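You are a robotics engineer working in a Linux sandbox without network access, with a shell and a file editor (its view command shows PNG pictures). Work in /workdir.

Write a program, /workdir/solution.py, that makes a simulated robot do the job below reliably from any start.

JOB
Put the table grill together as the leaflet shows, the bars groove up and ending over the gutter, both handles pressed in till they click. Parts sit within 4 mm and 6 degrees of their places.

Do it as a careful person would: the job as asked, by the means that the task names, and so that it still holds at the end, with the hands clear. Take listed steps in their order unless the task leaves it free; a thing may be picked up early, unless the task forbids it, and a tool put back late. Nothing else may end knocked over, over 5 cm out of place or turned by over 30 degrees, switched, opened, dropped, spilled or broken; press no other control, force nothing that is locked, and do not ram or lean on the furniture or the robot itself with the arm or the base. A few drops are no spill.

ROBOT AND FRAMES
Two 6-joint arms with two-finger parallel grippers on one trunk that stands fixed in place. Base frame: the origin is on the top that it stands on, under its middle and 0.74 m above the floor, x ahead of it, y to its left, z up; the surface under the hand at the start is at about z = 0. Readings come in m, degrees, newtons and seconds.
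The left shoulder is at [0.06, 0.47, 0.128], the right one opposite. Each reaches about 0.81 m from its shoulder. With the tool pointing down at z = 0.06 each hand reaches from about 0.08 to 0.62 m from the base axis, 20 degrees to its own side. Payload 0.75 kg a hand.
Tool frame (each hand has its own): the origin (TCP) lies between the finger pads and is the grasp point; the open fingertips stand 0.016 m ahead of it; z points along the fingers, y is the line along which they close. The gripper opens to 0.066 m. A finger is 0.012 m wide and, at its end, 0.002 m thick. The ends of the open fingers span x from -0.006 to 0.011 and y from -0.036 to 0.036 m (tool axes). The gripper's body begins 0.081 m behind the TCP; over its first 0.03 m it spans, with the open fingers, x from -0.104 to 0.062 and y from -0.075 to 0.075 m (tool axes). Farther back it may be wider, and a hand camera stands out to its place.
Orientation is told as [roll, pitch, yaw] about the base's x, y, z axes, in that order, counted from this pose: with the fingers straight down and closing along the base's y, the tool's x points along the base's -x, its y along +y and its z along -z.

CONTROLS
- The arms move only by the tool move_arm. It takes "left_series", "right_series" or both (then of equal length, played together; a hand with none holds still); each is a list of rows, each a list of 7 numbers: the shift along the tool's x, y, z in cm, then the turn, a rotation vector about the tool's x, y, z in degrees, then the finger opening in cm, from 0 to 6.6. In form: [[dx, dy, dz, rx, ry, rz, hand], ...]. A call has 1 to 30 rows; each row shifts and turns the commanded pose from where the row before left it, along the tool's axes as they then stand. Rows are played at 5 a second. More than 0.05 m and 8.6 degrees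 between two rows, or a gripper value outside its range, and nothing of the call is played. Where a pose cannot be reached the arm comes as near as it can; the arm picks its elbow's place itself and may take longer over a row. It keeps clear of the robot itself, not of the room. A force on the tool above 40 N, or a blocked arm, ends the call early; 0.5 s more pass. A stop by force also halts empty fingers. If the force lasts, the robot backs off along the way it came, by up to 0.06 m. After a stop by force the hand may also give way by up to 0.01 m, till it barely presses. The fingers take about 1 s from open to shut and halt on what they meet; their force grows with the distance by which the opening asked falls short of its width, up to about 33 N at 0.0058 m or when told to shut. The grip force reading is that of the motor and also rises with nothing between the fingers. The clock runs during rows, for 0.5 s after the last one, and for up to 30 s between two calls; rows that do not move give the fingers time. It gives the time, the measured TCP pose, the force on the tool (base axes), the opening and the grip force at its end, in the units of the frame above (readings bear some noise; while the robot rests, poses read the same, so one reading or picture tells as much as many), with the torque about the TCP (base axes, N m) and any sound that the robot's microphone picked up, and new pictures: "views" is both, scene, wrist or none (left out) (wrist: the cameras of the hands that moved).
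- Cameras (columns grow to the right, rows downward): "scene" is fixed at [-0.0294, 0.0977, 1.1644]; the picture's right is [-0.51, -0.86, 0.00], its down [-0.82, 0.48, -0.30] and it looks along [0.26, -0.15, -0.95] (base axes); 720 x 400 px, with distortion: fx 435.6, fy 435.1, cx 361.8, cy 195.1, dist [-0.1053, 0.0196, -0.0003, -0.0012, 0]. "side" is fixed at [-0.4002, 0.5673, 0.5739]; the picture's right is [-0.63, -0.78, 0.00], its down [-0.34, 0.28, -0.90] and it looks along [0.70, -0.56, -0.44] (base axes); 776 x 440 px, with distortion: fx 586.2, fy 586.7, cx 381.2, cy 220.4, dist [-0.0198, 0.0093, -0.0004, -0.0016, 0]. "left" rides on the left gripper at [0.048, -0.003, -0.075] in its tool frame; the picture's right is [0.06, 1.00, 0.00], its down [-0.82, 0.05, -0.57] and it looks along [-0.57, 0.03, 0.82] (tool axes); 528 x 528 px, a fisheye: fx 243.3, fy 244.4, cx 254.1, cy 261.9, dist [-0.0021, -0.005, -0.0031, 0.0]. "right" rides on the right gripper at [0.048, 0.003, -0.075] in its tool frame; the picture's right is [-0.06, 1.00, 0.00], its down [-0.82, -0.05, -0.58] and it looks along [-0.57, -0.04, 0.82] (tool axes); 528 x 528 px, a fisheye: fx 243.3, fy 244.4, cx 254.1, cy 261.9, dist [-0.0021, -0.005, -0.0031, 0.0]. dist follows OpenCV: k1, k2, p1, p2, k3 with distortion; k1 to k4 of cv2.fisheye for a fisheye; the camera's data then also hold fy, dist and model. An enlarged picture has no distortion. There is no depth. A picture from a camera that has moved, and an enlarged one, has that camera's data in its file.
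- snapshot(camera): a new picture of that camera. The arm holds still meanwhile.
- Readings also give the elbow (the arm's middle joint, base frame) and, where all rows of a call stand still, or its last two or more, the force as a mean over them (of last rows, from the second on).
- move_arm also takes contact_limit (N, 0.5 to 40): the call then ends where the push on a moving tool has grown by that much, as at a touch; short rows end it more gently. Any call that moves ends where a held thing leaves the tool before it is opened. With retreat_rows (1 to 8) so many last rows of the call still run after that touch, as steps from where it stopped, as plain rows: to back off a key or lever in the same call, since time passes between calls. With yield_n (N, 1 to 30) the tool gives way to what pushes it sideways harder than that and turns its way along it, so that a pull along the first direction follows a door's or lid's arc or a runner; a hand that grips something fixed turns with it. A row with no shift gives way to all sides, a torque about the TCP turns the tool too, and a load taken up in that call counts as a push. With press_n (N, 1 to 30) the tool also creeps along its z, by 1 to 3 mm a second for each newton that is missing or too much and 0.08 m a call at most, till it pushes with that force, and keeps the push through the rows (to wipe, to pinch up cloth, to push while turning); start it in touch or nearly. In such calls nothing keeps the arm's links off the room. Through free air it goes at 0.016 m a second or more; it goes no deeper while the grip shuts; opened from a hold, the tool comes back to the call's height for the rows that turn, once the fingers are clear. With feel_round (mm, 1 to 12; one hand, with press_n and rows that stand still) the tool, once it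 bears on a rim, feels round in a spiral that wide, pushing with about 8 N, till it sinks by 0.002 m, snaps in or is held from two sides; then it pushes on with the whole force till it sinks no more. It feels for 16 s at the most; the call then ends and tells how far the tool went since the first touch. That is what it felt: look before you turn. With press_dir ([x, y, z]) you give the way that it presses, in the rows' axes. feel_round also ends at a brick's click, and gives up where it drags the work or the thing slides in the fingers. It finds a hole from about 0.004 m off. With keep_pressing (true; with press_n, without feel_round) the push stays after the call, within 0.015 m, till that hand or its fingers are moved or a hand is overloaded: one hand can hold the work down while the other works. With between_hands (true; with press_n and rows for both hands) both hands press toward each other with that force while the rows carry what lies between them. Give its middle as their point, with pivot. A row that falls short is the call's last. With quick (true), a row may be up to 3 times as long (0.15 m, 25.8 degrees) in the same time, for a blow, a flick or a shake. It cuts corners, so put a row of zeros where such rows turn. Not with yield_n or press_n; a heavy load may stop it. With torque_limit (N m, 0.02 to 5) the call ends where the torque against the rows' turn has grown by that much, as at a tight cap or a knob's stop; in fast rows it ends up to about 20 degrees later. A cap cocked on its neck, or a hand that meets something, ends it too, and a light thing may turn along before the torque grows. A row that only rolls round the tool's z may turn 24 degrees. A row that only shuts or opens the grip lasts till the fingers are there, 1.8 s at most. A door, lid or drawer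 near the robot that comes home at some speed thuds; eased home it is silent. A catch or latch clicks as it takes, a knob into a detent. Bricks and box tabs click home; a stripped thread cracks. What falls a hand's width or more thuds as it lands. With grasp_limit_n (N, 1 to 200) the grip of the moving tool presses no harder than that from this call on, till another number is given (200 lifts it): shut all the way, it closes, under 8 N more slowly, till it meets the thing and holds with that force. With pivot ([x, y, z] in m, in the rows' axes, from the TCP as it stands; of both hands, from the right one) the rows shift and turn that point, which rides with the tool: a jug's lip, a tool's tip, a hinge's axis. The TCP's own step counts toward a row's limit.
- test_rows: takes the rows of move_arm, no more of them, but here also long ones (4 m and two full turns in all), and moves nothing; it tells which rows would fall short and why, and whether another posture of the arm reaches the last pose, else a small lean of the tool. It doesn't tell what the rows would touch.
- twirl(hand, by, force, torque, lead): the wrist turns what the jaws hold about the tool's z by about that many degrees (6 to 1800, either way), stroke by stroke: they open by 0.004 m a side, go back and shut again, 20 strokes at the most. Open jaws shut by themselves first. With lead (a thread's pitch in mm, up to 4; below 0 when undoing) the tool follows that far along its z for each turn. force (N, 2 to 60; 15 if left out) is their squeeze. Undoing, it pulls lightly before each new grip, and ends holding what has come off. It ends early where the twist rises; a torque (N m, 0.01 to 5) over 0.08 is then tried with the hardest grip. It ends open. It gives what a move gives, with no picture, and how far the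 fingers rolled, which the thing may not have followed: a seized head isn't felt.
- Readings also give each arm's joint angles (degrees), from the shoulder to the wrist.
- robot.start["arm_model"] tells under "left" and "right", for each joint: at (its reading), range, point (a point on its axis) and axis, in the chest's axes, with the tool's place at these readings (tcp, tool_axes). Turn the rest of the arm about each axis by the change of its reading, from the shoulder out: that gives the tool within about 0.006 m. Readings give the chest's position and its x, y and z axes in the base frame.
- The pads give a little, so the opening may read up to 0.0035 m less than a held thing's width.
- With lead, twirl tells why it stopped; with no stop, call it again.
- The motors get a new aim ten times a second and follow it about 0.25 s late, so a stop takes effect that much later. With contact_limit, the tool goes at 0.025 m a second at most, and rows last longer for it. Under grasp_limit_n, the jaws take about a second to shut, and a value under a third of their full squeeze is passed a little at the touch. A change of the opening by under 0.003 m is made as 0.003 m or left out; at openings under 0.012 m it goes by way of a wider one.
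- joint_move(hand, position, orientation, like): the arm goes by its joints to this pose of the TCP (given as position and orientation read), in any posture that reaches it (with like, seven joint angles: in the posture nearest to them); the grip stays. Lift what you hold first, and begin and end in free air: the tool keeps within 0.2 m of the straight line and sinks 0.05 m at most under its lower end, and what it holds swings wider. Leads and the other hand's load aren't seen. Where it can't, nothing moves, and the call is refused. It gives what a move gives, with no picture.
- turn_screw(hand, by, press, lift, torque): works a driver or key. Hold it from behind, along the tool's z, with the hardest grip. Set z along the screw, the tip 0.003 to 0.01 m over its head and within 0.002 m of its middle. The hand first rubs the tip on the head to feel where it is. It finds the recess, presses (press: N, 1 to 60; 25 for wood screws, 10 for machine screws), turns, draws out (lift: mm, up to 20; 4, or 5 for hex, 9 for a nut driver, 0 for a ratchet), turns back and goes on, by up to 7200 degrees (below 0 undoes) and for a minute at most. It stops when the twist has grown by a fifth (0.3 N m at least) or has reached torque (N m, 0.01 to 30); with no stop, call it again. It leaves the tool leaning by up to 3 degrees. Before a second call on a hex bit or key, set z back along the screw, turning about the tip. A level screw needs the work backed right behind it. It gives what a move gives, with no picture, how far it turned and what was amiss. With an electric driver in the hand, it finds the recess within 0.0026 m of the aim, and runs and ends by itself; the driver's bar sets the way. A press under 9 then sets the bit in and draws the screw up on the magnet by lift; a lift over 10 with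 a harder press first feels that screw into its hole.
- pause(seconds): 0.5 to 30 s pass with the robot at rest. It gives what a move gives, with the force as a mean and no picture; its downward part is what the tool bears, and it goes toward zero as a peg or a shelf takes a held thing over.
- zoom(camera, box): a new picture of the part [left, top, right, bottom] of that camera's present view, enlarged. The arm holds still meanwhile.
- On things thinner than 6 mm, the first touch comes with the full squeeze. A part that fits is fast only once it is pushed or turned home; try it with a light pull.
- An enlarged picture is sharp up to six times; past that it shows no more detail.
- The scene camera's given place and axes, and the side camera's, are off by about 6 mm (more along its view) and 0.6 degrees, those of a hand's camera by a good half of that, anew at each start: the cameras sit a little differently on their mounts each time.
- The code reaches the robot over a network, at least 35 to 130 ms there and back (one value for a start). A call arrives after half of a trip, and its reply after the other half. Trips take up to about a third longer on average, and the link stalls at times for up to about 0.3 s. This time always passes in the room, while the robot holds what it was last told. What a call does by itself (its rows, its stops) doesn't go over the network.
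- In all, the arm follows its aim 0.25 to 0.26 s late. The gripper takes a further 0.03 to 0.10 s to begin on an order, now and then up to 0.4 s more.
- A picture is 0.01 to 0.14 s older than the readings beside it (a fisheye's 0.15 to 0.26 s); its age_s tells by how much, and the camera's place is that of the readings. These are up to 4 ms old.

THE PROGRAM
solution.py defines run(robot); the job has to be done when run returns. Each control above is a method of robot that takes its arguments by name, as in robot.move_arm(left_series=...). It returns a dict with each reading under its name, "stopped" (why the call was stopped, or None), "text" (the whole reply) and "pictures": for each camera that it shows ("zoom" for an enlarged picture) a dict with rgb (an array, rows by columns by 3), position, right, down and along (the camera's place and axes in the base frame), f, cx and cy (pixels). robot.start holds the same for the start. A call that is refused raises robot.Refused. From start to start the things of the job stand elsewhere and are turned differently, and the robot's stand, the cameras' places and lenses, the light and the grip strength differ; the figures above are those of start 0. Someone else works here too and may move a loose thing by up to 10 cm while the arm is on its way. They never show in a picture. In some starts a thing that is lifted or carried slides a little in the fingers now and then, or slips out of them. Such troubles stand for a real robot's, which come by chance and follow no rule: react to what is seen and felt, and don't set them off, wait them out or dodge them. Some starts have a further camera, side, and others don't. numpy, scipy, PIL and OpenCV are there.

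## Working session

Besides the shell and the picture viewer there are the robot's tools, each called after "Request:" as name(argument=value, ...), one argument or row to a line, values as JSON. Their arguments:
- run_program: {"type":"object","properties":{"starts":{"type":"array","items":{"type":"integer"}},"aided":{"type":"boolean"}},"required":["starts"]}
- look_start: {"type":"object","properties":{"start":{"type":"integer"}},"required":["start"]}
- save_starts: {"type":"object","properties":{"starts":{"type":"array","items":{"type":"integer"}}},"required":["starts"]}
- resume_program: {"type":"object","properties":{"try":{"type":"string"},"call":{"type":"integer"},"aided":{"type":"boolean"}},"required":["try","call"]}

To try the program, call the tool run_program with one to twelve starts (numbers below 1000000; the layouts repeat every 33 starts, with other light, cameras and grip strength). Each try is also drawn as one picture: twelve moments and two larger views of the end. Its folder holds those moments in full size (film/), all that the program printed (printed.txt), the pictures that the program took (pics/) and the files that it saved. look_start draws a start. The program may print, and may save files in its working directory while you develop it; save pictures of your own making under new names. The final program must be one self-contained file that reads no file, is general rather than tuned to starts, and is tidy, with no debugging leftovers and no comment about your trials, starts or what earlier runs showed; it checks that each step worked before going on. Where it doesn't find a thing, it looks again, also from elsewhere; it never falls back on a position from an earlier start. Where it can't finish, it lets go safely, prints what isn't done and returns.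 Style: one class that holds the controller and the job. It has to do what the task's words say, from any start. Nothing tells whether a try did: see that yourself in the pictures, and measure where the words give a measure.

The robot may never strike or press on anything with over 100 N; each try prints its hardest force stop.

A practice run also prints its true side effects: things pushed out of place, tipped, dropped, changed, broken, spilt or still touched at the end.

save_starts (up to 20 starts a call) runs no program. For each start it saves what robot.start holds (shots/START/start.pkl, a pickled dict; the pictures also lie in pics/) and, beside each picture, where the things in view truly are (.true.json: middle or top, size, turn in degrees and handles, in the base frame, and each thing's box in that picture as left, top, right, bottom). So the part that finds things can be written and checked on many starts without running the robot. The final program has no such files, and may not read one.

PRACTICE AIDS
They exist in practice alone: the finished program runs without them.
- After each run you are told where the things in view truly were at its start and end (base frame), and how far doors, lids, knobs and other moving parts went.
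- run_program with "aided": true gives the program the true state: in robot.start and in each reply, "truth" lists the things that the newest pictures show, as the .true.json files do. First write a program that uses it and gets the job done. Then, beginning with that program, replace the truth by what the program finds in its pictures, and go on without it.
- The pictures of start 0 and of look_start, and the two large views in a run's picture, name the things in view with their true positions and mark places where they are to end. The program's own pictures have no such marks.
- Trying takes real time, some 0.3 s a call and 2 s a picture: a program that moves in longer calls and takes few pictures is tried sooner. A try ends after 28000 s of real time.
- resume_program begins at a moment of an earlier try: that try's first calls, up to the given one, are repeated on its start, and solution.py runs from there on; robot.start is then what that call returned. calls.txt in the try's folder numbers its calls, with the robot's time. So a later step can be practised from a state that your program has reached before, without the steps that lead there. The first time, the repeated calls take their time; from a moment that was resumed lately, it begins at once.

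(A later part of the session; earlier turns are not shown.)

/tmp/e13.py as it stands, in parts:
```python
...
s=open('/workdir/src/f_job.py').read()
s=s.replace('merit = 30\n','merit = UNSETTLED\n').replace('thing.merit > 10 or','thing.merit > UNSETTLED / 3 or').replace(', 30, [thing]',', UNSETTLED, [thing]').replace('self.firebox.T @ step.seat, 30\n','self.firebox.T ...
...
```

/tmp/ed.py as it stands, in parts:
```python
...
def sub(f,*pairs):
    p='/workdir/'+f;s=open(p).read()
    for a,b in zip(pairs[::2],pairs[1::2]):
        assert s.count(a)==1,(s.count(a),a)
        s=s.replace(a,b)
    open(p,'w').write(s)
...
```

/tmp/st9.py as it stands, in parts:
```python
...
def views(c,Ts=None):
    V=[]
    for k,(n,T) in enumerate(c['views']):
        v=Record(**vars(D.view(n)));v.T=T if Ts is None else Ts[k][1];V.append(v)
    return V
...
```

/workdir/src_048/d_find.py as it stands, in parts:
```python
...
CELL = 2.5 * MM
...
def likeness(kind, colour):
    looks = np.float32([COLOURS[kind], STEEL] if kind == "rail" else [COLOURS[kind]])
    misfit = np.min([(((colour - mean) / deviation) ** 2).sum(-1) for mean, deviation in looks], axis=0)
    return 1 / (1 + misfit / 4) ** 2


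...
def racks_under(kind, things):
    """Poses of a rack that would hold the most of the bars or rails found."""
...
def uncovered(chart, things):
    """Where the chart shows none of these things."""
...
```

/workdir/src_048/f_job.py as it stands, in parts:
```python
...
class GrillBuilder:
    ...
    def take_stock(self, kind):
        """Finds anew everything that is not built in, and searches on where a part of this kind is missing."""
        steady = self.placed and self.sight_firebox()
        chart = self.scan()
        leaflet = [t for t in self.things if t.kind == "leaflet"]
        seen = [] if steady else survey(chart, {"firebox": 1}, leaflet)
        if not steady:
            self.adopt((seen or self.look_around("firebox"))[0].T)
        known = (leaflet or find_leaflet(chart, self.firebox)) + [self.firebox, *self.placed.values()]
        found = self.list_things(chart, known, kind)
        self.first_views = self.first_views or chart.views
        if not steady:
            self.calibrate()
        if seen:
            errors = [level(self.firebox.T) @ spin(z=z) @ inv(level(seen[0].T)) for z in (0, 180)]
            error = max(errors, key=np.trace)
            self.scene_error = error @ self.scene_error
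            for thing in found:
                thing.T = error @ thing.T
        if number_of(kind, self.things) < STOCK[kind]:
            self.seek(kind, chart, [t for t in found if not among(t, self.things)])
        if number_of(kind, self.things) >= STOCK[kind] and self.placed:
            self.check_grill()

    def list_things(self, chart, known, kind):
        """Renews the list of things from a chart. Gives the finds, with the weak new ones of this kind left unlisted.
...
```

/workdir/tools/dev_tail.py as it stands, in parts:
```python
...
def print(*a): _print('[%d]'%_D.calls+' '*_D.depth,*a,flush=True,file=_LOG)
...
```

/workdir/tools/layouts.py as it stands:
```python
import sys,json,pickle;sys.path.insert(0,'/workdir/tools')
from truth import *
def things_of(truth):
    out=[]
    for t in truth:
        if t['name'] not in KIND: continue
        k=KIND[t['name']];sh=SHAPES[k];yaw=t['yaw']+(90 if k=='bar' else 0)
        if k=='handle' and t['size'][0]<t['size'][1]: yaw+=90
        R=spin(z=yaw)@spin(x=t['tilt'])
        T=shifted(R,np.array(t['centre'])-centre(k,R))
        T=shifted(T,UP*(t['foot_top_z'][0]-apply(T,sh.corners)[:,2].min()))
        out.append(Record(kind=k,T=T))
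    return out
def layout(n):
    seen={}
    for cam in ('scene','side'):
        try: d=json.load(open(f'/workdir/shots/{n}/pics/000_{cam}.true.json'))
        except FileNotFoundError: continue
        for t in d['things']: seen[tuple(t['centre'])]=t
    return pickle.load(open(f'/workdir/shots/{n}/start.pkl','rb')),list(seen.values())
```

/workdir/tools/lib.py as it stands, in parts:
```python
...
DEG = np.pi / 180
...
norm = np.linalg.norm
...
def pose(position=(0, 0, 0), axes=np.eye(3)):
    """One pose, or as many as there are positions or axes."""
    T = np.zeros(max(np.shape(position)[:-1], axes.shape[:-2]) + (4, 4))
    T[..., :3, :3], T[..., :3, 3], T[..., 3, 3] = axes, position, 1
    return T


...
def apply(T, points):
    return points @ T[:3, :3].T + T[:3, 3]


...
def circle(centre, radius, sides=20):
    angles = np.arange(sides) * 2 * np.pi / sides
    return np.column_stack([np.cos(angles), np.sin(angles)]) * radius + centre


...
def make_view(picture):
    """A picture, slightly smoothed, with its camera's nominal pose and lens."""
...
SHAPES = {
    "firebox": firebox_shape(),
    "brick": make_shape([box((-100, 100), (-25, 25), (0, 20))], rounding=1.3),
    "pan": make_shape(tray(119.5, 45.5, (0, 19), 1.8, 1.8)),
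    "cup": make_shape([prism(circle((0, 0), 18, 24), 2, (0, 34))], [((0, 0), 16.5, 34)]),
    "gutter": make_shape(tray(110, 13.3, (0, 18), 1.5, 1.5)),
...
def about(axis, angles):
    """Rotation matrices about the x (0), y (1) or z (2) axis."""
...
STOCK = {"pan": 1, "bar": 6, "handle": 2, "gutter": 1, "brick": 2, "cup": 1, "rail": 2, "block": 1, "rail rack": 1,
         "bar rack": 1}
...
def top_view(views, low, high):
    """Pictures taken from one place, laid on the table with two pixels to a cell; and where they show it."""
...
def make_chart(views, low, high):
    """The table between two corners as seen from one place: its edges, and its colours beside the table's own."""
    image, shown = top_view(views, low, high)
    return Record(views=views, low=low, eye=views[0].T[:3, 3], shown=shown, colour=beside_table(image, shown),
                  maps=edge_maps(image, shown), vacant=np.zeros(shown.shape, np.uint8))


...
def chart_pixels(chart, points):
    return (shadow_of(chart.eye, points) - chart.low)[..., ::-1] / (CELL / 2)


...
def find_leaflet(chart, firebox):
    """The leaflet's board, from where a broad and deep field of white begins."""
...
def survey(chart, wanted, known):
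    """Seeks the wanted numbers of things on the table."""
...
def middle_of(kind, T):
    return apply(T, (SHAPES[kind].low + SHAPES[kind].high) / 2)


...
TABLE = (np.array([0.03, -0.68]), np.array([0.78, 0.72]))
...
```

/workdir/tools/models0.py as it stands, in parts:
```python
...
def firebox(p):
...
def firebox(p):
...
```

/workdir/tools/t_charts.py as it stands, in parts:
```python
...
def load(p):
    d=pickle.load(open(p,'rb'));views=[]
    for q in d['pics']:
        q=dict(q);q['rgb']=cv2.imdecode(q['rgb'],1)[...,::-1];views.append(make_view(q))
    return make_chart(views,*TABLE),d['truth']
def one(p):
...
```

View /workdir/runs/049_start186/film.png

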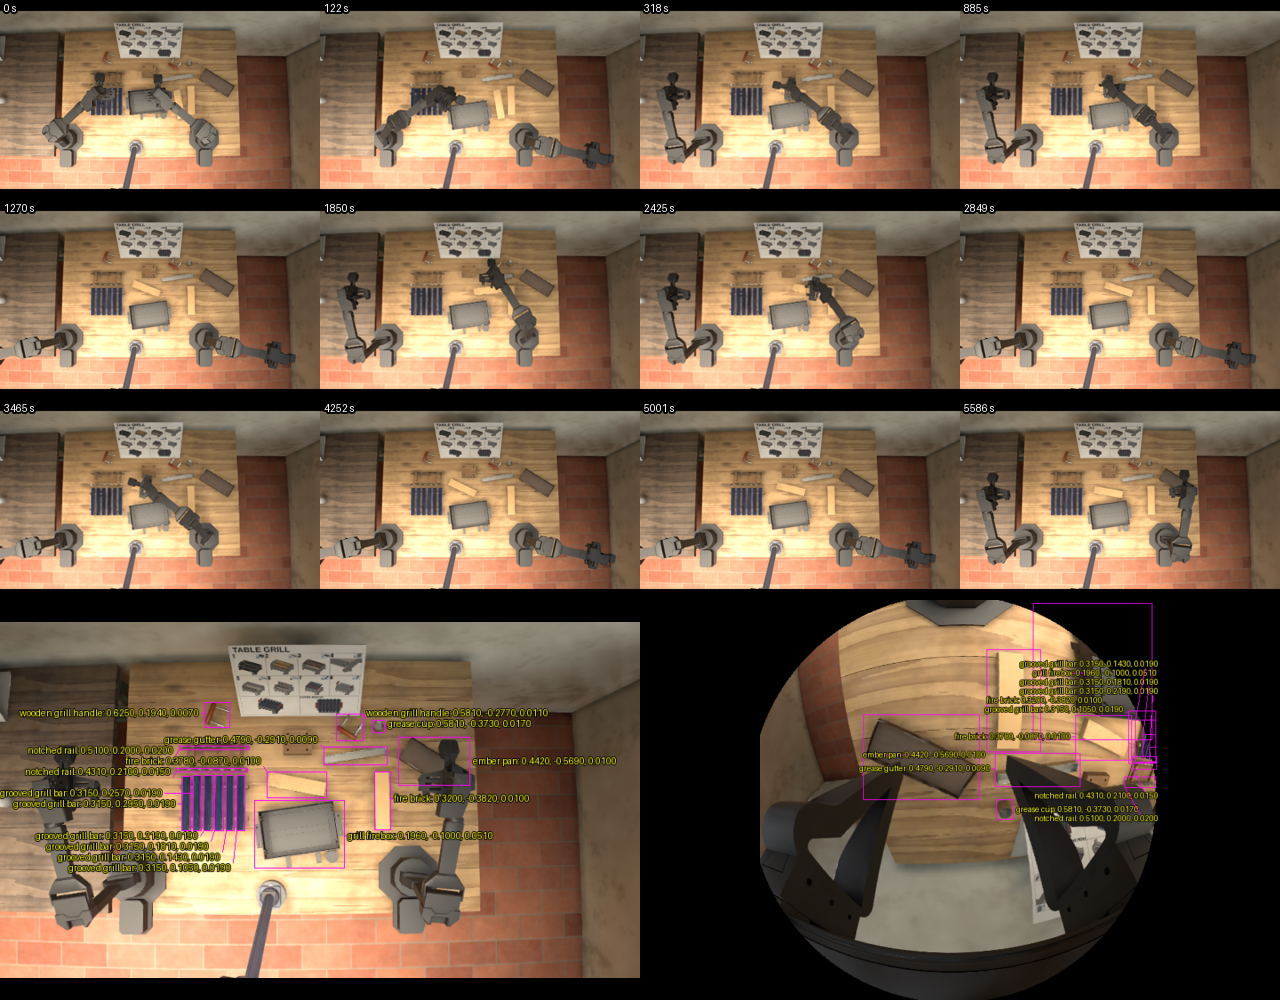

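```bash
cd /workdir && cat > tools/t_186.py <<'EOF'
import sys;sys.path.insert(0,'/workdir/tools')
import mock
from mock import *
old=mock.setup
def setup(n):
    b=old(n);R=about(2,-82*DEG);b.firebox.T=pose(np.array([.196,-.1,0])+.0227*R[:,1],R);return b
mock.setup=setup
print(mock.one(21))
EOF
OMP_NUM_THREADS=1 python3 tools/t_186.py; ls runs/049_start186/pics | grep scene.png | head -8 | tr '\n' ' '; ls runs/049_start186/pics | grep -v json | head -70 | tr '\n' ' '; echo; cat tools/t_charts.py | head -40
```

```text
21: 38s calls 429 rows 3945 | b3 l>32; b5 l>14; b6 down; h2 FAIL the handle had to be pushed free @['pick']
000_scene.png 007_scene.png 057_scene.png 1094_scene.png 1223_scene.png 1490_scene.png 1544_scene.png 1806_scene.png 000_left.png 000_right.png 000_scene.png 000_side.png 007_scene.png 008_zoom.png 009_zoom.png 010_zoom.png 011_zoom.png 012_zoom.png 013_zoom.png 014_zoom.png 015_zoom.png 016_zoom.png 021_left.png 024_left.png 026_left.png 030_left.png 033_left.png 035_left.png 038_left.png 040_left.png 043_left.png 045_left.png 048_left.png 050_left.png 053_left.png 057_scene.png 058_zoom.png 059_zoom.png 060_zoom.png 061_zoom.png 062_zoom.png 063_zoom.png 064_zoom.png 065_zoom.png 066_zoom.png 070_left.png 073_left.png 075_left.png 077_left.png 083_right.png 087_right.png 089_right.png 092_right.png 094_right.png 096_right.png 099_right.png 1003_right.png 101_right.png 1021_right.png 1023_right.png 1026_right.png 1042_right.png 1043_zoom.png 1046_right.png 1048_right.png 1066_right.png 1068_right.png 106_right.png 1070_right.png 108_right.png 1094_scene.png 1095_zoom.png 1096_zoom.png 1097_zoom.png 1098_zoom.png 1099_zoom.png 1100_zoom.png 1101_zoom.png 
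"""Survey regression on the recorded first scans. usage: t_charts.py [quick] [RUN..]"""
import sys,glob,pickle,time;sys.path.insert(0,'/workdir/tools')
from lib import *
import multiprocessing as mp
np.set_printoptions(precision=0,suppress=True,linewidth=200)
KIND={'grill firebox':'firebox','fire brick':'brick','ember pan':'pan','grease cup':'cup','grease gutter':'gutter','notched rail':'rail','grooved grill bar':'bar','wooden grill handle':'handle'}
def load(p):
    d=pickle.load(open(p,'rb'));views=[]
    for q in d['pics']:
        q=dict(q);q['rgb']=cv2.imdecode(q['rgb'],1)[...,::-1];views.append(make_view(q))
    return make_chart(views,*TABLE),d['truth']
def one(p):
    c,truth=load(p);name=p.split('/')[-1][:-4]
    fb=survey(c,{'firebox':1},[])
    if not fb: return name+' NO FIREBOX',0,1
    known=find_leaflet(c,fb[0]);s='%s leaf %s'%(name,known[0].T[:2,3]*1000 if known else None)
    tf=[t for t in truth if t['name']=='grill firebox'][0]
    off=np.array(tf['centre'])-middle_of('firebox',fb[0].T);dy=(np.degrees(np.arctan2(fb[0].T[1,0],fb[0].T[0,0]))-tf['yaw']+180)%360-180
    s+=' fb %.2f off %s yaw %.0f'%(fb[0].score,off[:2]*1000,dy)
    if 'quick' in sys.argv: return s,0,0
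    found=survey(c,STOCK,known+fb);off[2]=0;bad=0;left=[f for f in found if f.kind in KIND.values()];sc=[]
    for t in truth:
        k=KIND.get(t['name'])
        if k in(None,'firebox'): continue
        m=[f for f in left if f.kind==k and norm((middle_of(k,f.T)+off-t['centre'])[:2])<.025]
        if m:
            m=min(m,key=lambda f:norm((middle_of(k,f.T)+off-t['centre'])[:2]));left=[f for f in left if f is not m];sc.append(m.score)
            if m.score<.55: s+=' %s:%.2f'%(k,m.score)
        else: s+=' MISS-%s%s'%(k,np.array(t['centre'])*1000);bad+=1
    for f in left: s+=' GHOST-%s:%.2f%s'%(f.kind,f.score,(middle_of(f.kind,f.T)+off)*1000)
    s+=' |'+' '.join('%s:%.2f'%(f.kind,f.score) for f in found if f.kind not in KIND.values() and f.score<.5)+' n=%d'%len(found)
    return s,np.mean(sc),bad
if __name__=='__main__':
    names=[a for a in sys.argv[1:] if a!='quick']
    P=[p for p in sorted(glob.glob('/workdir/data/first/*.pkl')) if not names or any(n in p for n in names)]
    tot=[]
    with mp.Pool(2) as pool:
        for s,m,b in pool.imap(one,P): print(s,flush=True);tot.append((m,b))
    print('mean score %.3f misses %d'%(np.mean([m for m,b in tot]),sum(b for m,b in tot)))
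```

```bash
cd /workdir && cat src/d_find.py
```

```text
# ---------------------------------------------------------------- finding things

STOCK = {"pan": 1, "bar": 6, "handle": 2, "gutter": 1, "brick": 2, "cup": 1, "rail": 2, "block": 1, "rail rack": 1,
         "bar rack": 1}
# The ways a thing can lie: its turn about x and y from upright, the yaw after which its look repeats, and how much
# better it has to fit in that way than in the usual one.
RESTS = {"firebox": [(0, 0, 360, 0)], "pan": [(0, 0, 180, 0)], "block": [(0, 0, 180, 0)],
         "bar rack": [(0, 0, 180, 0)], "rail rack": [(0, 0, 180, 0)],
         "bar": [(0, 0, 180, 0), (41, 0, 360, 0.07), (90, 0, 360, 0.12), (180, 0, 180, 0.12)],
         "handle": [(85, 0, 360, 0), (62, 0, 360, 0.01), (0, 0, 180, 0.08), (110, 0, 360, 0.03), (75, 15, 360, 0.03),
                    (75, -15, 360, 0.03)],
         "gutter": [(0, 0, 180, 0), (90, 0, 360, 0.13)], "brick": [(0, 0, 180, 0), (90, 0, 180, 0.05)],
         "cup": [(0, 0, 1, 0), (90, 0, 360, 0.05)], "rail": [(0, 0, 180, 0), (90, 0, 360, 0)]}
# Colour beside the table's (logarithms of brightness, red over green, blue over green), and its spread.
WOOD = ((-0.18, 0, -0.01), (0.25, 0.04, 0.06))
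STEEL = ((-0.13, -0.17, 0.21), (0.35, 0.05, 0.06))
COLOURS = {"firebox": ((-0.53, -0.18, 0.26), (0.3, 0.05, 0.06)), "leaflet": ((0.42, -0.17, 0.24), (0.25, 0.05, 0.08)),
           "pan": ((-0.35, -0.07, 0.15), (0.25, 0.03, 0.04)), "bar": ((-0.68, -0.38, 0.6), (0.35, 0.11, 0.15)),
           "handle": ((-0.48, 0.33, -0.07), (0.3, 0.1, 0.12)), "brick": ((0.22, -0.01, -0.04), (0.12, 0.03, 0.04)),
           "rail": ((-0.33, -0.1, 0.13), (0.35, 0.07, 0.09)), "gutter": STEEL, "cup": STEEL,
           "block": WOOD, "bar rack": WOOD, "rail rack": WOOD}
FIXTURES = ("leaflet", "block", "bar rack", "rail rack")
CELL = 2.5 * MM
DIRECTIONS = 12


def tones(log):
    return np.stack([log.mean(-1), log[..., 0] - log[..., 1], log[..., 2] - log[..., 1]], -1)


def likeness(kind, colour):
    looks = np.float32([COLOURS[kind], STEEL] if kind == "rail" else [COLOURS[kind]])
    misfit = np.min([(((colour - mean) / deviation) ** 2).sum(-1) for mean, deviation in looks], axis=0)
    return 1 / (1 + misfit / 4) ** 2


def beside_table(image, shown):
    """The tones of a picture's logarithm beside those of the table round about, which is most of what is warm in it."""
    colour = tones(image)
    warmth = colour[..., 1] - colour[..., 2]
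    table = shown & (np.abs(warmth - np.percentile(warmth[shown], 70)) < 0.1)
    colour -= np.median(colour[table], axis=0)
    weight, size = (table & (np.abs(colour[..., 0]) < 0.5)).astype(np.float32), (len(image) // 3,) * 2
    colour[..., 0] -= cv2.blur(weight * colour[..., 0], size) / (cv2.blur(weight, size) + 0.03)
    return colour


def grip_colouring(sights, T):
    """How well the colour that the sights show along a handle's grip at T suits a handle."""
    points, colours = apply(T, np.linspace([-0.033, 0, 0], [0.033, 0, 0], 12)), []
    for sight in sights:
        seen = ~np.any([hidden_by(shape, apply(inv(B), sight.camera[:3, 3]), apply(inv(B), points))
                        for shape, B in sight.blockers], axis=0)
        colours += list(sample(sight.colour, project(sight.wide, apply(inv(sight.camera), points))[None])[0, seen])
    return likeness("handle", np.array(colours)).mean() if colours else 0.0


def rest_pose(kind, about_x, about_y):
    T = spin(y=about_y) @ spin(x=about_x)
    return shifted(T, -UP * apply(T, SHAPES[kind].corners)[:, 2].min())


def top_points(shape, T, count=24):
    """Points of the shape's surface, evenly spread as seen from above, in its own frame."""
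    corners = apply(T, shape.corners)
    low, high = corners.min(0), corners.max(0)
    feet = np.random.default_rng(0).uniform(low, high, (25 * count, 3))
    columns = feet[:, None] * [1, 1, 0] + np.arange(high[2], low[2] - MM, -0.7 * MM)[:, None] * UP
    columns = apply(inv(T), columns)
    points = []
    for column in columns:
        inside = depth_inside(shape, column) > 0
        if inside.any() and len(points) < count:
            points.append(column[inside.argmax()])
    return np.array(points)


def balanced(directions):
    """Weights that lend the few edges of a rare direction more say."""
    weights = (np.abs(directions @ directions.T) > 0.95).sum(1) ** -0.5
    return weights / weights.sum()


def top_view(views, low, high):
    """Pictures taken from one place, laid on the table with two pixels to a cell; and where they show it."""
    x, y = (np.arange(a, b, CELL / 2) for a, b in zip(low, high))
    grid = np.stack([*np.meshgrid(x, y, indexing="ij"), np.zeros((len(x), len(y)))], -1)
    image, best = np.zeros(grid.shape, np.float32), np.zeros(grid.shape[:2])
    for view in views:
        pixels = project(view, apply(inv(view.T), grid))
        shown = in_view(view, pixels, 1)
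        layer = np.log(sample(view.image, pixels))
        if (shown & (best > 0)).any():
            layer += np.median((image - layer)[shown & (best > 0)], axis=0)
        quality = shown * view.f[0] * np.clip(np.minimum(pixels, view.size - pixels).min(-1) / 10, 0, 1)
        image[quality > best] = layer[quality > best]
        best = np.maximum(best, quality)
    return image, best > 0


def edge_maps(image, shown):
    """For each direction of an edge's normal: how clearly such an edge runs through or near each cell."""
    image = cv2.GaussianBlur(image, (0, 0), 0.7)
    slopes = np.gradient(image, axis=(0, 1))
    shown = cv2.erode(shown.astype(np.uint8), np.ones((7, 7)))
    i, j = np.mgrid[-5:6, -5:6]
    maps = []
    for angle in np.arange(DIRECTIONS) * np.pi / DIRECTIONS:
        c, s = np.cos(angle), np.sin(angle)
        kernel = np.exp(-(c * i + s * j) ** 2 / 0.5 - (c * j - s * i) ** 2 / 10)
        kernel /= kernel.sum()
        across, along = (norm(cv2.filter2D(slopes[0] * float(a) + slopes[1] * float(b), -1, kernel), axis=2)
                         for a, b in ((c, s), (-s, c)))
        strength = np.maximum(across - 1.5 * along, 0) ** 2
        strength = cv2.dilate(strength / (strength + 0.025 ** 2), np.ones((3, 3))) * shown
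        maps.append((strength - 0.5 * cv2.blur(strength, (25, 25)))[::2, ::2])
    return np.array(maps)


def make_chart(views, low, high):
    """The table between two corners as seen from one place: its edges, and its colours beside the table's own."""
    image, shown = top_view(views, low, high)
    return Record(views=views, low=low, eye=views[0].T[:3, 3], shown=shown, colour=beside_table(image, shown),
                  maps=edge_maps(image, shown), vacant=np.zeros(shown.shape, np.uint8))


def unchanged(chart, earlier):
    """Where a chart looks as an earlier one from the same place did."""
    change = cv2.GaussianBlur(chart.colour - earlier.colour, (0, 0), 1.5)
    change = norm(change - np.median(change[chart.shown], axis=0), axis=2)
    return cv2.erode((change < max(0.06, 5 * np.median(change[chart.shown]))).astype(np.uint8), np.ones((5, 5)))


def shadow_of(eye, points):
    """Where the eye sees points against the table."""
    return eye[:2] + (points - eye)[..., :2] * eye[2] / np.maximum(eye[2] - points[..., 2:], 0.01)


def chart_pixels(chart, points):
    return (shadow_of(chart.eye, points) - chart.low)[..., ::-1] / (CELL / 2)


def direction_of(runs):
    """The numbers of the edge maps for lines on the table."""
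    return np.rint(np.arctan2(runs[..., 0], -runs[..., 1]) * DIRECTIONS / np.pi).astype(int) % DIRECTIONS


@functools.cache
def spots_of(kind, rest):
    return top_points(SHAPES[kind], rest_pose(kind, *RESTS[kind][rest][:2]))


def guesses(chart, kind, maps, free, lift=0.0):
    """Likely poses of a thing at some height, the best first, from sliding its outline over the chart's maps."""
    shape, pad, low, eye = SHAPES[kind], 130, chart.low, chart.eye
    hue = likeness(kind, chart.colour)[::2, ::2] * free
    stack = np.pad(np.clip(np.array([*maps, hue]) * free * 150 + 75, 0, 255).astype(np.uint8),
                   ((0, 0), (pad, 2 * pad), (pad, 2 * pad)), constant_values=75)
    size = int(np.clip(0.17 * eye[2] / CELL, 24, 90))
    windows = np.lib.stride_tricks.sliding_window_view(stack, (size, size), (1, 2))
    promising = cv2.dilate(cv2.blur(hue, (4, 4)), np.ones((31, 31))) > 0.4
    found = []
    for number, (about_x, about_y, period, _) in enumerate(RESTS[kind]):
        rest = shifted(rest_pose(kind, about_x, about_y), lift * UP)
        mid, half = apply(rest, shape.mid), shape.half @ rest[:3, :3].T
        usable = np.flatnonzero(~hidden_by(shape, apply(inv(rest), 50 * UP), shape.mid)
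                                & (np.abs(half[:, 2]) < 0.8 * norm(half, axis=1)))
        weight = balanced(half[usable] / norm(half[usable], axis=1)[:, None])
        chosen = usable[np.searchsorted(np.cumsum(weight), (np.arange(110) + 0.5) / 110)]
        faces = apply(rest, spots_of(kind, number)[:16])
        yaws = np.arange(0, period, np.clip(0.25 / norm(mid[:, :2], axis=1).max(), 2, 12)) * DEG
        turns = np.swapaxes(about(2, yaws), 1, 2)
        points = np.vstack([mid[chosen], faces]) @ turns
        halves, one, other = (v[chosen] @ rest[:3, :3].T @ turns for v in (shape.half, shape.one, shape.other))
        for i, j in itertools.product(*(range(0, n, size) for n in hue.shape)):
            if not promising[i:i + size, j:j + size].any():
                continue
            sight = eye - [*(low + CELL * (np.array([i, j]) + size / 2)), 0]
            flat = shadow_of(sight, points)
            cells = np.clip(np.rint(flat / CELL).astype(int), -pad, pad) + [i + pad, j + pad]
            bins = direction_of(shadow_of(sight, points[:, :110] + halves) - flat[:, :110])
            facing = one @ sight > 0, other @ sight > 0
            seen = np.where(shape.smooth[chosen], np.abs(one @ sight) < 0.25 * norm(sight), facing[0] | facing[1])
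            scores = np.zeros((len(yaws), size, size), np.float32)
            for k, (cell, use) in enumerate(zip(cells, seen)):
                edges = windows[bins[k, use], cell[:110][use, 0], cell[:110][use, 1]].sum(0, dtype=np.uint16)
                hues = windows[-1, cell[110:, 0], cell[110:, 1]].sum(0, dtype=np.uint16)
                scores[k] = edges * np.float32(1 / max(use.sum(), 1)) + hues * np.float32(0.5 / len(faces))
            top = scores.max(0)
            for a, b in np.argwhere((top == cv2.dilate(top, np.ones((5, 5)))) & (top > 165)):
                T = pose([*(low + CELL * np.array([i + a, j + b])), 0], about(2, yaws[scores[:, a, b].argmax()]))
                found.append(Record(kind=kind, T=T @ rest, rest=number, score=(top[a, b] - 112.5) / 150))
    return sorted(found, key=lambda guess: -guess.score)


def conviction(fit):
    """How far a fit stands out from what chance edges would give."""
    return ((fit.support + fit.firmness) / 2 - 0.3) * fit.count


def slid(T):
    """Poses shifted along a part's length, which few of its edges would show."""
    return [T @ pose([x * MM, 0, 0]) for x in range(-28, 29, 7) if x]


def fit_near(sights, kind, T, deviation):
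    """Fits a part that should lie at T, but may have slid along its length, or, if it is a handle, have rolled."""
    shape = SHAPES[kind]
    fit = fit_pose(sights, shape, T, spread(deviation, deviation))
    rivals = [fit_pose(sights, shape, start, spread(2.5, 2), 16) for start in slid(T) if fit.firmness < 0.66]
    rivals = [rival for rival in rivals if rival.firmness > max(fit.firmness + 0.12, 0.55)]
    for roll in (-30, -15, 15, 30) if kind == "handle" else ():
        rival = fit_pose(sights, shape, fit.T @ spin(x=roll), spread(2.5, (7, 2, 2), T[:3, :3]), 16)
        rivals += [rival] * int(conviction(rival) > 1.2 * abs(conviction(fit)))
    return max([fit] + rivals, key=conviction)


def resting_spread(kind, T):
    """How far a guessed pose may be off."""
    if kind == "handle":
        return spread((3, 3, 3), (12, 6, 6), T[:3, :3])
    return spread((2.5, 2.5, 1), (8, 1, 1.5) if kind == "bar" else (1.5, 1, 1.5), T[:3, :3])


def find_leaflet(chart, firebox):
    """The leaflet's board, from where a broad and deep field of white begins."""
    white = (uncovered(chart, [firebox]) & (likeness("leaflet", chart.colour) > 0.3)).astype(np.float32)
    band = cv2.blur(white, (round(0.42 / (CELL / 2)), 3), borderType=cv2.BORDER_CONSTANT)
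    broad = (band.max(1) > 0.5).astype(np.float32)
    rows = np.flatnonzero((broad > 0) & (np.convolve(broad, np.ones(60))[59:] > 40))
    if not len(rows):
        return []
    foot = chart.low + CELL / 2 * np.array([rows[0], band[rows[0]:rows[0] + 10].mean(0).argmax()])
    return [Record(kind="leaflet", T=pose([*foot, 0]))]


def racks_under(kind, things):
    """Poses of a rack that would hold the most of the bars or rails found."""
    if kind == "bar rack":
        held = [level(t.T) @ spin(z=90) for t in things if t.kind == "bar"]
        seats = np.array([[x * MM, 0, 0] for x in NOTCHES])
    else:
        held = [level(t.T) for t in things if t.kind == "rail"]
        seats = np.array([[0, s * 25 * MM, 0] for s in SIDES])
    poses = [T @ pose(-seat) for T in held for seat in seats]
    filled = [sum(norm(apply(P, seats) - T[:3, 3], axis=1).min() < 0.008 for T in held) for P in poses]
    return [Record(kind=kind, rest=0, score=0, T=P) for P, n in zip(poses, filled) if n == max(filled)]


def judge(chart, guess, things, covariance):
    """Fits a guess to the chart's pictures, and scores it by edges and colour; lower where the table seems vacant."""
    shape = SHAPES[guess.kind]
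    blockers = [(SHAPES[t.kind], t.T) for t in things if t.kind not in FIXTURES]
    outline = apply(guess.T, shape.mid[::3])
    sights = [Record(view=v, camera=v.T, doubt=None, blockers=blockers) for v in chart.views[1:] or chart.views
              if in_view(v, project(v, apply(inv(v.T), outline))).any()]
    fit = fit_pose(sights, shape, guess.T, covariance, tries=12)
    spots = chart_pixels(chart, apply(fit.T, spots_of(guess.kind, guess.rest)))[None]
    score = (0.45 * fit.support + 0.3 * fit.firmness + 0.25 * likeness(guess.kind, sample(chart.colour, spots)).mean()
             - 0.25 * sample(chart.vacant, spots).mean())
    return Record(kind=guess.kind, T=fit.T, rest=guess.rest, score=score, eye=chart.eye, count=fit.count)


def uncovered(chart, things):
    """Where the chart shows none of these things."""
    free = chart.shown.astype(np.uint8)
    for thing in things:
        for solid in SHAPES[thing.kind].solids:
            pixels = np.rint(chart_pixels(chart, apply(thing.T, solid))).astype(np.int32)
            cv2.fillConvexPoly(free, cv2.convexHull(pixels), 0)
    return free


def survey(chart, wanted, known):
    """Seeks the wanted numbers of things on the table."""
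    things = list(known)

    def unclaimed(kind):
        """Where the things known so far leave room to see one of this kind."""
        return uncovered(chart, [t for t in things if t.kind == kind or t.kind not in FIXTURES[kind != "handle":]])

    def is_free(guess):
        pixels = chart_pixels(chart, apply(guess.T, spots_of(guess.kind, guess.rest)))
        return sample(free, pixels[None]).mean() > (0.2 if guess.kind in FIXTURES else 0.6)

    def rated(guess):
        fit = judge(chart, guess, things, resting_spread(guess.kind, guess.T))
        fit.score -= RESTS[guess.kind][guess.rest][3]
        return fit

    for kind, count in wanted.items():
        if not count:
            continue
        free, fits = unclaimed(kind), []
        waiting = racks_under(kind, things) if kind.endswith("rack") else []
        if kind != "bar rack":
            waiting += guesses(chart, kind, chart.maps, free[::2, ::2])
        for _ in range(25 + 5 * count):
            waiting = [g for g in waiting[:400] if is_free(g)]
            if not count or not waiting:
                break
            first, rivals = waiting[0], {}
            near = [g for g in waiting if norm((g.T - first.T)[:2, 3]) < (0.03 if kind == "handle" else 0.012)]
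            for guess in near:
                rivals.setdefault(guess.rest, guess)
            waiting = [g for g in waiting if g is not first and not any(
                g.rest == r.rest and norm((g.T - r.T)[:2, 3]) < 0.008 for r in rivals.values())]
            fits.append(max(map(rated, rivals.values()), key=lambda f: f.score))
            if fits[-1].score > 0.64 and is_free(fits[-1]) and kind != "bar rack":
                things.append(fits.pop())
                free, count = unclaimed(kind), count - 1
        for fit in sorted(fits, key=lambda f: -f.score):
            if count and fit.score > (0.25 if kind == "bar rack" else 0.42) and is_free(fit):
                things.append(fit)
                free, count = unclaimed(kind), count - 1
    return things[len(known):]


def middle_of(kind, T):
    return apply(T, (SHAPES[kind].low + SHAPES[kind].high) / 2)


def alike(one, other, distance=0.014):
    """Whether two finds stand for the same thing at the same place."""
    return (one.kind == other.kind and norm(middle_of(one.kind, one.T) - middle_of(one.kind, other.T)) < distance
            and (one.kind == "cup" or abs(one.T[:3, 0] @ other.T[:3, 0]) > 0.95))


def near_by(one, other, distance):
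    """Whether two things come as near as this to each other."""
    return clearance(shape_spheres(SHAPES[one.kind], one.T), [(SHAPES[other.kind], other.T)]) < distance


def unrest(kind, poses, solids):
    """For poses of a part: by how much one of its ends floats over what should bear it, or sinks into it."""
    spheres = shape_spheres(SHAPES[kind], poses)
    front = (spheres[0, :, :3] - middle_of(kind, poses[0])) @ poses[0, :3, 0] > 0
    gaps = [np.minimum(clearance(end, solids, 0.02), height_of(end)) for end in (spheres[:, front], spheres[:, ~front])]
    return np.abs(np.array(gaps) - MM).max(0)


def leanings(kind, T, eye, solids):
    """The poses that look much like T from the eye, and in which both ends of the part bear on something."""
    middle = middle_of(kind, T)
    ray, across = (eye - middle) / (eye - middle)[2], level(T)[:3, 1]
    pitches = np.arange(-42, 43, 21 if kind in ("handle", "cup") else 6) * DEG + np.arcsin(T[2, 0])
    poses = np.array([pose(middle + ray * (height - middle[2]), turn(across * pitch)) @ pose(-middle) @ T
                      for height in np.arange(0.006, 0.15, 0.009) for pitch in pitches])
    misfit = unrest(kind, poses, solids)
    return poses[[k for k in np.argsort(misfit) if misfit[k] < 0.006]]


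def strays(chart, kind, known):
    """Likely poses, the best first, of a part that may have fallen anywhere, also onto or against the known things."""
    solids = [(SHAPES[t.kind], t.T) for t in known if t.kind != "leaflet"]
    explained = np.zeros(chart.maps.shape, np.uint8)
    for shape, T in solids:
        sight = Record(view=chart.views[0], camera=chart.views[0].T, blockers=[s for s in solids if s[1] is not T])
        mid, half = seen_pieces(sight, shape, T)
        ends = np.stack([chart_pixels(chart, mid + s * half) / 2 for s in SIDES], 1)
        for number, line in zip(direction_of((ends[:, 1] - ends[:, 0])[:, ::-1]), np.rint(ends).astype(np.int32)):
            for k in (-1, 0, 1):
                cv2.polylines(explained[(number + k) % DIRECTIONS], [line], False, 1, 2)
    maps = np.where(explained > 0, np.minimum(chart.maps, 0.25), chart.maps)
    free = uncovered(chart, [t for t in known if t.kind == "leaflet"])
    found = [g for lift in (0.01, 0.05, 0.1) for g in guesses(chart, kind, maps, free[::2, ::2], lift)]
    places, fits = [], []
    for guess in sorted(found, key=lambda g: -g.score)[:300]:
        shadow = shadow_of(chart.eye, middle_of(kind, guess.T))
        place = Record(kind=kind, T=pose([*shadow, 0], level(guess.T)[:3, :3]))
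        if len(places) < 14 and sum(alike(place, other, 0.02) for other in places) < 2:
            places.append(place)
            for T in leanings(kind, guess.T, chart.eye, solids)[:6]:
                fit = judge(chart, Record(kind=kind, T=T, rest=guess.rest), known, spread(4, (12, 3, 2), T[:3, :3]))
                fit.score += guess.score
                fits.append(fit)
    best = []
    for fit in sorted(fits, key=lambda f: -f.score):
        if fit.count > 15 and not any(alike(fit, other, 0.025) for other in best + known):
            best.append(fit)
    return best
```

```bash
cd /workdir && cat > tools/t_scan.py <<'EOF'
"""t_scan.py RUN idx [idx..]: surveys the scans that begin at these picture numbers; overlay in /tmp/scan.png"""
import sys,glob,json;sys.path.insert(0,'/workdir/tools')
from lib import *
np.set_printoptions(precision=0,suppress=True,linewidth=200)
def pic(f):
    j=json.load(open(f[:-4]+'.json'));j['rgb']=cv2.imread(f)[...,::-1];return j
def scan(run,n):
    d='/workdir/runs/%s/pics/'%run;views=[make_view(pic(d+'%03d_scene.png'%n))]
    while glob.glob(d+'%03d_zoom.png'%(n+1)): n+=1;views.append(make_view(pic(d+'%03d_zoom.png'%n)))
    return make_chart(views,*TABLE)
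def top(c,things):
    im,_=top_view(c.views,*TABLE);im=np.ascontiguousarray(np.clip(np.exp(im),0,255).astype(np.uint8)[...,::-1])
    for t in things:
        S=SHAPES[t.kind]
        for p in chart_pixels(c,apply(t.T,S.mid)): cv2.circle(im,(int(p[0]),int(p[1])),0,(0,255,0) if t.kind!='leaflet' else (255,0,255),-1)
    return im[::-1,::-1]
def tell(t): return '%s%s:%.2f'%(t.kind,middle_of(t.kind,t.T)*1e3,getattr(t,'score',0))
if __name__=='__main__':
    ims=[];leaf=[]
    for n in sys.argv[2:]:
        c=scan(sys.argv[1],int(n));fb=survey(c,{'firebox':1},leaf);print(n,[tell(t) for t in fb],np.degrees(np.arctan2(fb[0].T[1,0],fb[0].T[0,0])).round())
        leaf=leaf or find_leaflet(c,fb[0]);print(' leaf',[t.T[:3,3]*1e3 for t in leaf])
        f=survey(c,STOCK,leaf+fb);print(' ',' '.join(map(tell,f)));ims.append(top(c,leaf+fb+f))
    cv2.imwrite('/tmp/scan.png',np.vstack(ims))
EOF
OMP_NUM_THREADS=1 python3 tools/t_scan.py 049_start186 7 57
```

```text
7 ['firebox[286. -77.  50.]:0.74'] -85.0
 leaf [array([31., 16.,  0.])]
  pan[ 439. -557.    8.]:0.76 bar[315. 309.   9.]:0.82 bar[315. 118.   9.]:0.74 bar[315. 271.   9.]:0.81 bar[315. 156.  10.]:0.72 bar[315. 194.   9.]:0.78 bar[315. 232.   9.]:0.81 handle[ 579. -266.   11.]:0.59 handle[628. 203.   9.]:0.57 gutter[ 477. -279.    9.]:0.73 brick[ 319. -371.   10.]:0.77 brick[ 290. -286.    9.]:0.69 cup[ 578. -362.   17.]:0.70 rail[511. 212.  15.]:0.85 rail[431. 220.  15.]:0.85 block[527. -79.  12.]:0.76 rail rack[485. 211.   8.]:0.80 bar rack[315. 211.  11.]:0.33
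57 ['firebox[195. -89.  50.]:0.72'] -82.0
 leaf [array([31., 16.,  0.])]
  pan[ 439. -557.    8.]:0.78 bar[315. 118.   9.]:0.74 bar[315. 309.   9.]:0.84 bar[315. 158.   9.]:0.77 bar[315. 271.   9.]:0.81 bar[315. 194.   9.]:0.80 bar[315. 232.   9.]:0.82 handle[619. 208.  36.]:0.60 handle[ 579. -266.   11.]:0.59 gutter[ 477. -279.    9.]:0.73 brick[ 319. -371.   10.]:0.77 brick[ 290. -286.    9.]:0.69 cup[ 578. -362.   17.]:0.71 rail[511. 212.  15.]:0.85 rail[431. 220.  15.]:0.85 block[527. -79.  12.]:0.76 rail rack[485. 211.   8.]:0.80 bar rack[315. 211.  11.]:0.31
```

```bash
cd /workdir; cp /tmp/scan.png /tmp/scan186.png; ls runs/049_start187/pics | grep scene.png | tr '\n' ' '; OMP_NUM_THREADS=1 python3 tools/t_scan.py 049_start187 7; python3 - <<'EOF'
import cv2,numpy as np
a=cv2.imread('/tmp/scan186.png');b=cv2.imread('/tmp/scan.png');print(a.shape,b.shape)
cv2.imwrite('/tmp/scan2.png',np.vstack([a[:b.shape[0]],b]))
EOF
grep -n '"leaflet"' -A4 src/b_parts.py | head -20; grep -n "def leaflet" -A14 src/b_parts.py
```

```text
000_scene.png 007_scene.png 1011_scene.png 1106_scene.png 1206_scene.png 1309_scene.png 1397_scene.png 1476_scene.png 1574_scene.png 1673_scene.png 1773_scene.png 239_scene.png 819_scene.png 914_scene.png 7 ['firebox[ 281. -100.   48.]:0.80'] -91.0
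 leaf [array([ 604., -106.,    0.])]
  pan[ 371. -569.    9.]:0.59 bar[297. 215.   9.]:0.74 bar[297. 101.   9.]:0.77 bar[297. 139.   9.]:0.82 bar[297. 177.   9.]:0.81 bar[212. 389.   9.]:0.69 bar[606. 244.   9.]:0.68 handle[581. -47.   5.]:0.53 handle[538.  73.  18.]:0.52 gutter[ 563. -363.    9.]:0.83 brick[ 312. -389.   10.]:0.85 brick[ 298. -316.    9.]:0.79 cup[ 483. -235.   17.]:0.70 rail[491. 194.  15.]:0.87 rail[441. 194.  15.]:0.84 block[508. -96.  12.]:0.60 rail rack[465. 193.   7.]:0.76 bar rack[295. 194.  10.]:0.46
(1200, 1120, 3) (600, 1120, 3)
80:    "leaflet": make_shape([prism([(0, 0), (3, 0), (152, 257), (149, 257)], 1, (-215, 215))], step=20),
81-}
```

View /tmp/scan2.png

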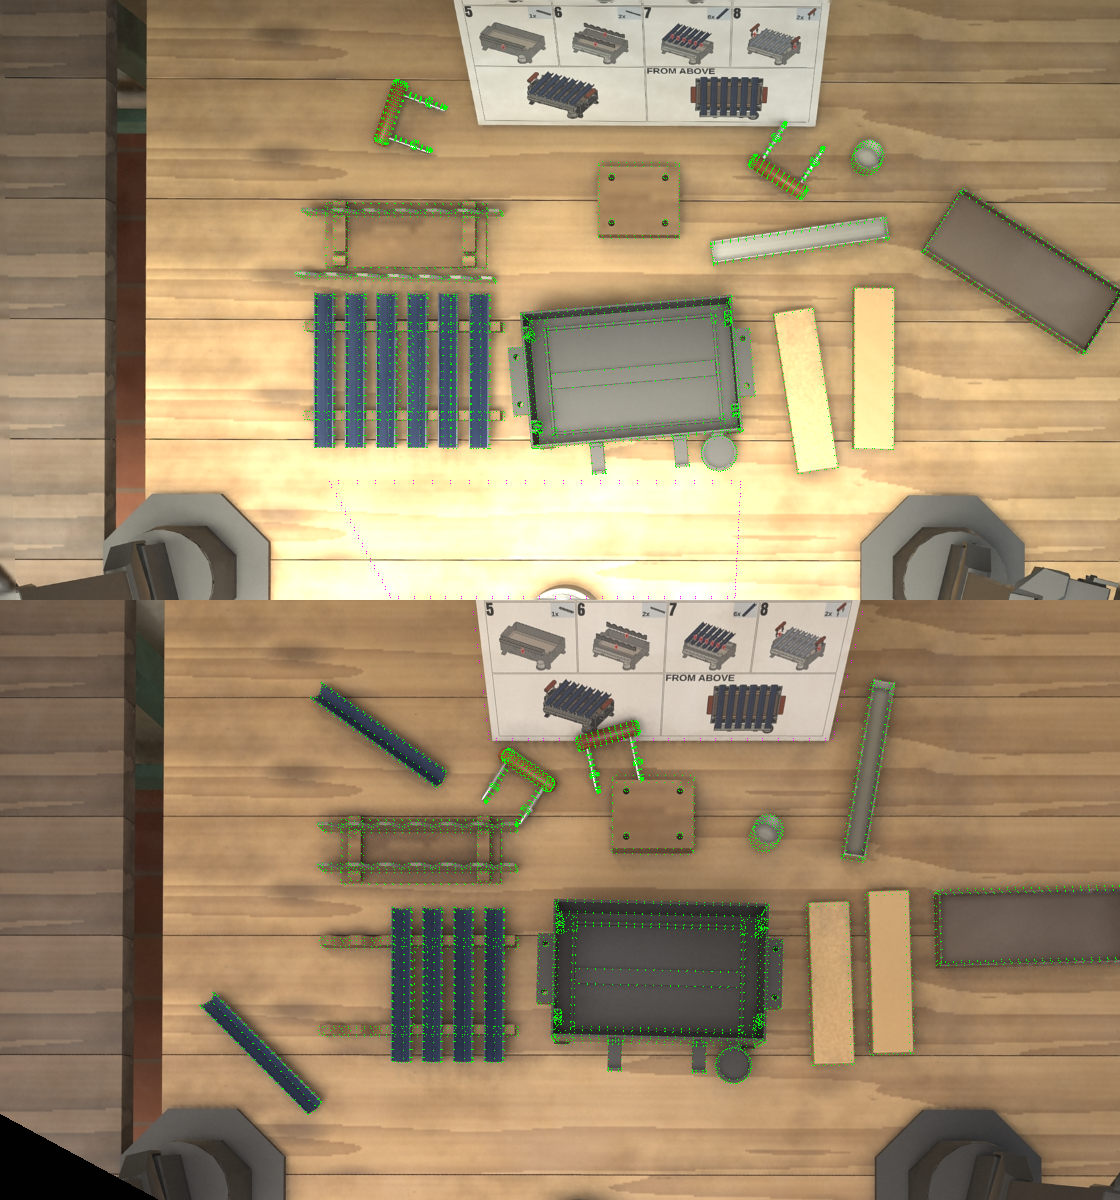

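```bash
cd /workdir
cat > /tmp/old_leaf.py <<'EOF'
def old_leaflet(chart, firebox):
    white = (uncovered(chart, [firebox]) & (likeness("leaflet", chart.colour) > 0.3)).astype(np.float32)
    band = cv2.blur(white, (round(0.42 / (CELL / 2)), 3), borderType=cv2.BORDER_CONSTANT)
    broad = (band.max(1) > 0.5).astype(np.float32)
    rows = np.flatnonzero((broad > 0) & (np.convolve(broad, np.ones(60))[59:] > 40))
    if not len(rows):
        return []
    foot = chart.low + CELL / 2 * np.array([rows[0], band[rows[0]:rows[0] + 10].mean(0).argmax()])
    return [Record(kind="leaflet", T=pose([*foot, 0]))]
EOF
python3 - <<'EOF'
import sys;sys.path.insert(0,'tools')
t=open('src/d_find.py').read()
a=t.index('def find_leaflet(');b=t.index('def racks_under(')
new='''def find_leaflet(chart, firebox):
    """The leaflet's board, from where a broad field of white begins beyond the firebox: sharply, unlike glare."""
    white = (likeness("leaflet", chart.colour) > 0.3) * chart.shown.astype(np.float32)
    band = cv2.blur(white, (round(0.42 / (CELL / 2)), 1), borderType=cv2.BORDER_CONSTANT)
    before, after = (cv2.blur(band, (1, 6), anchor=(0, row)) for row in (5, 0))
    field = cv2.blur(band, (1, 60), anchor=(0, 0))
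    nearest = round(chart_pixels(chart, apply(firebox.T, SHAPES["firebox"].corners))[:, 1].max())
    step = np.where(field > 0.4, after - before, 0)[nearest:]
    if step.max(initial=0) < 0.25:
        return []
    row = nearest + step.max(1).argmax()
    foot = chart.low + CELL / 2 * np.array([row, band[row:row + 10].mean(0).argmax()])
    return [Record(kind="leaflet", T=pose([*foot, 0]))]


'''
open('src/d_find.py','w').write(t[:a]+new+t[b:])
from ed import *
sub('src/f_job.py','''        known = (leaflet or find_leaflet(chart, self.firebox)) + [self.firebox, *self.placed.values()]
        found = self.list_things(chart, known, kind)
''','''        leaflet = leaflet or find_leaflet(chart, self.firebox)
        found = self.list_things(chart, leaflet + [self.firebox, *self.placed.values()], kind)
''')
sub('src/f_job.py','''            for thing in found:
                thing.T = error @ thing.T
''','''            for thing in leaflet + found:
                thing.T = error @ thing.T
''')
EOF
python3 tools/build.py
cat > tools/t_leaf.py <<'EOF'
import sys,glob,os;sys.path.insert(0,'/workdir/tools')
from t_scan import *
import t_charts,multiprocessing as mp,pickle
from layouts import layout,things_of
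exec(open('/tmp/old_leaf.py').read())
def one(name):
    n=int(re.search(r'start(\d+)',name).group(1))
    cache='/tmp/leafcache_%s.pkl'%name
    if os.path.exists(cache): c,fb=pickle.load(open(cache,'rb'))
    else:
        c=scan(name,7);fb=survey(c,{'firebox':1},[])[0];c.views=c.maps=None;c.colour=c.colour.astype(np.float16);pickle.dump((c,fb),open(cache,'wb'))
    c.colour=c.colour.astype(np.float32)
    true=next(t for t in things_of(layout(n%33)[1]) if t.kind=='firebox');off=(true.T-fb.T)[:2,3]
    o,w=old_leaflet(c,fb),find_leaflet(c,fb)
    f=lambda l:(l[0].T[:2,3]+off)*1e3 if l else np.full(2,np.nan)
    return n%33,name,f(o),f(w),off*1e3
if __name__=='__main__':
    names=[os.path.basename(d) for d in sorted(glob.glob('/workdir/runs/04[24569]_*')) if os.path.exists(d+'/pics/008_zoom.png')]
    with mp.Pool(2) as p: R=sorted(p.map(one,names),key=lambda r:r[:2])
    last=None
    for l,name,o,w,off in R:
        print(('\nL%d:'%l if l!=last else '')+' %s %s%s o%s;'%(name.split('start')[1],w,'' if norm(o-w)<4 else ' OLD%s'%o,off),end='');last=l
EOF
time OMP_NUM_THREADS=1 timeout 560 python3 tools/t_leaf.py | sed 's/\. */ /g; s/\[ */[/g; s/ *\]/]/g; s/  */ /g'
```

```text
multiprocessing.pool.RemoteTraceback: 
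"""
Traceback (most recent call last):
  File "/workdir/tools/t_leaf.py", line 11, in one
    c=scan(name,7);fb=survey(c,{'firebox':1},[])[0];c.views=c.maps=None;c.colour=c.colour.astype(np.float16);pickle.dump((c,fb),open(cache,'wb'))
  File "/workdir/tools/t_scan.py", line 8, in scan
    d='/workdir/runs/%s/pics/'%run;views=[make_view(pic(d+'%03d_scene.png'%n))]
                                                    ~~~^^^^^^^^^^^^^^^^^^^^^^
  File "/workdir/tools/t_scan.py", line 6, in pic
    j=json.load(open(f[:-4]+'.json'));j['rgb']=cv2.imread(f)[...,::-1];return j
                ~~~~^^^^^^^^^^^^^^^^
FileNotFoundError: [Errno 2] No such file or directory: '/workdir/runs/042_start28/pics/007_scene.json'
"""

The above exception was the direct cause of the following exception:

Traceback (most recent call last):
  File "/workdir/tools/t_leaf.py", line 19, in <module>
    with mp.Pool(2) as p: R=sorted(p.map(one,names),key=lambda r:r[:2])
                                   ~~~~~^^^^^^^^^^^
FileNotFoundError: [Errno 2] No such file or directory: '/workdir/runs/042_start28/pics/007_scene.json'

real	0m37.414s
user	1m3.337s
sys	0m1.781s
```

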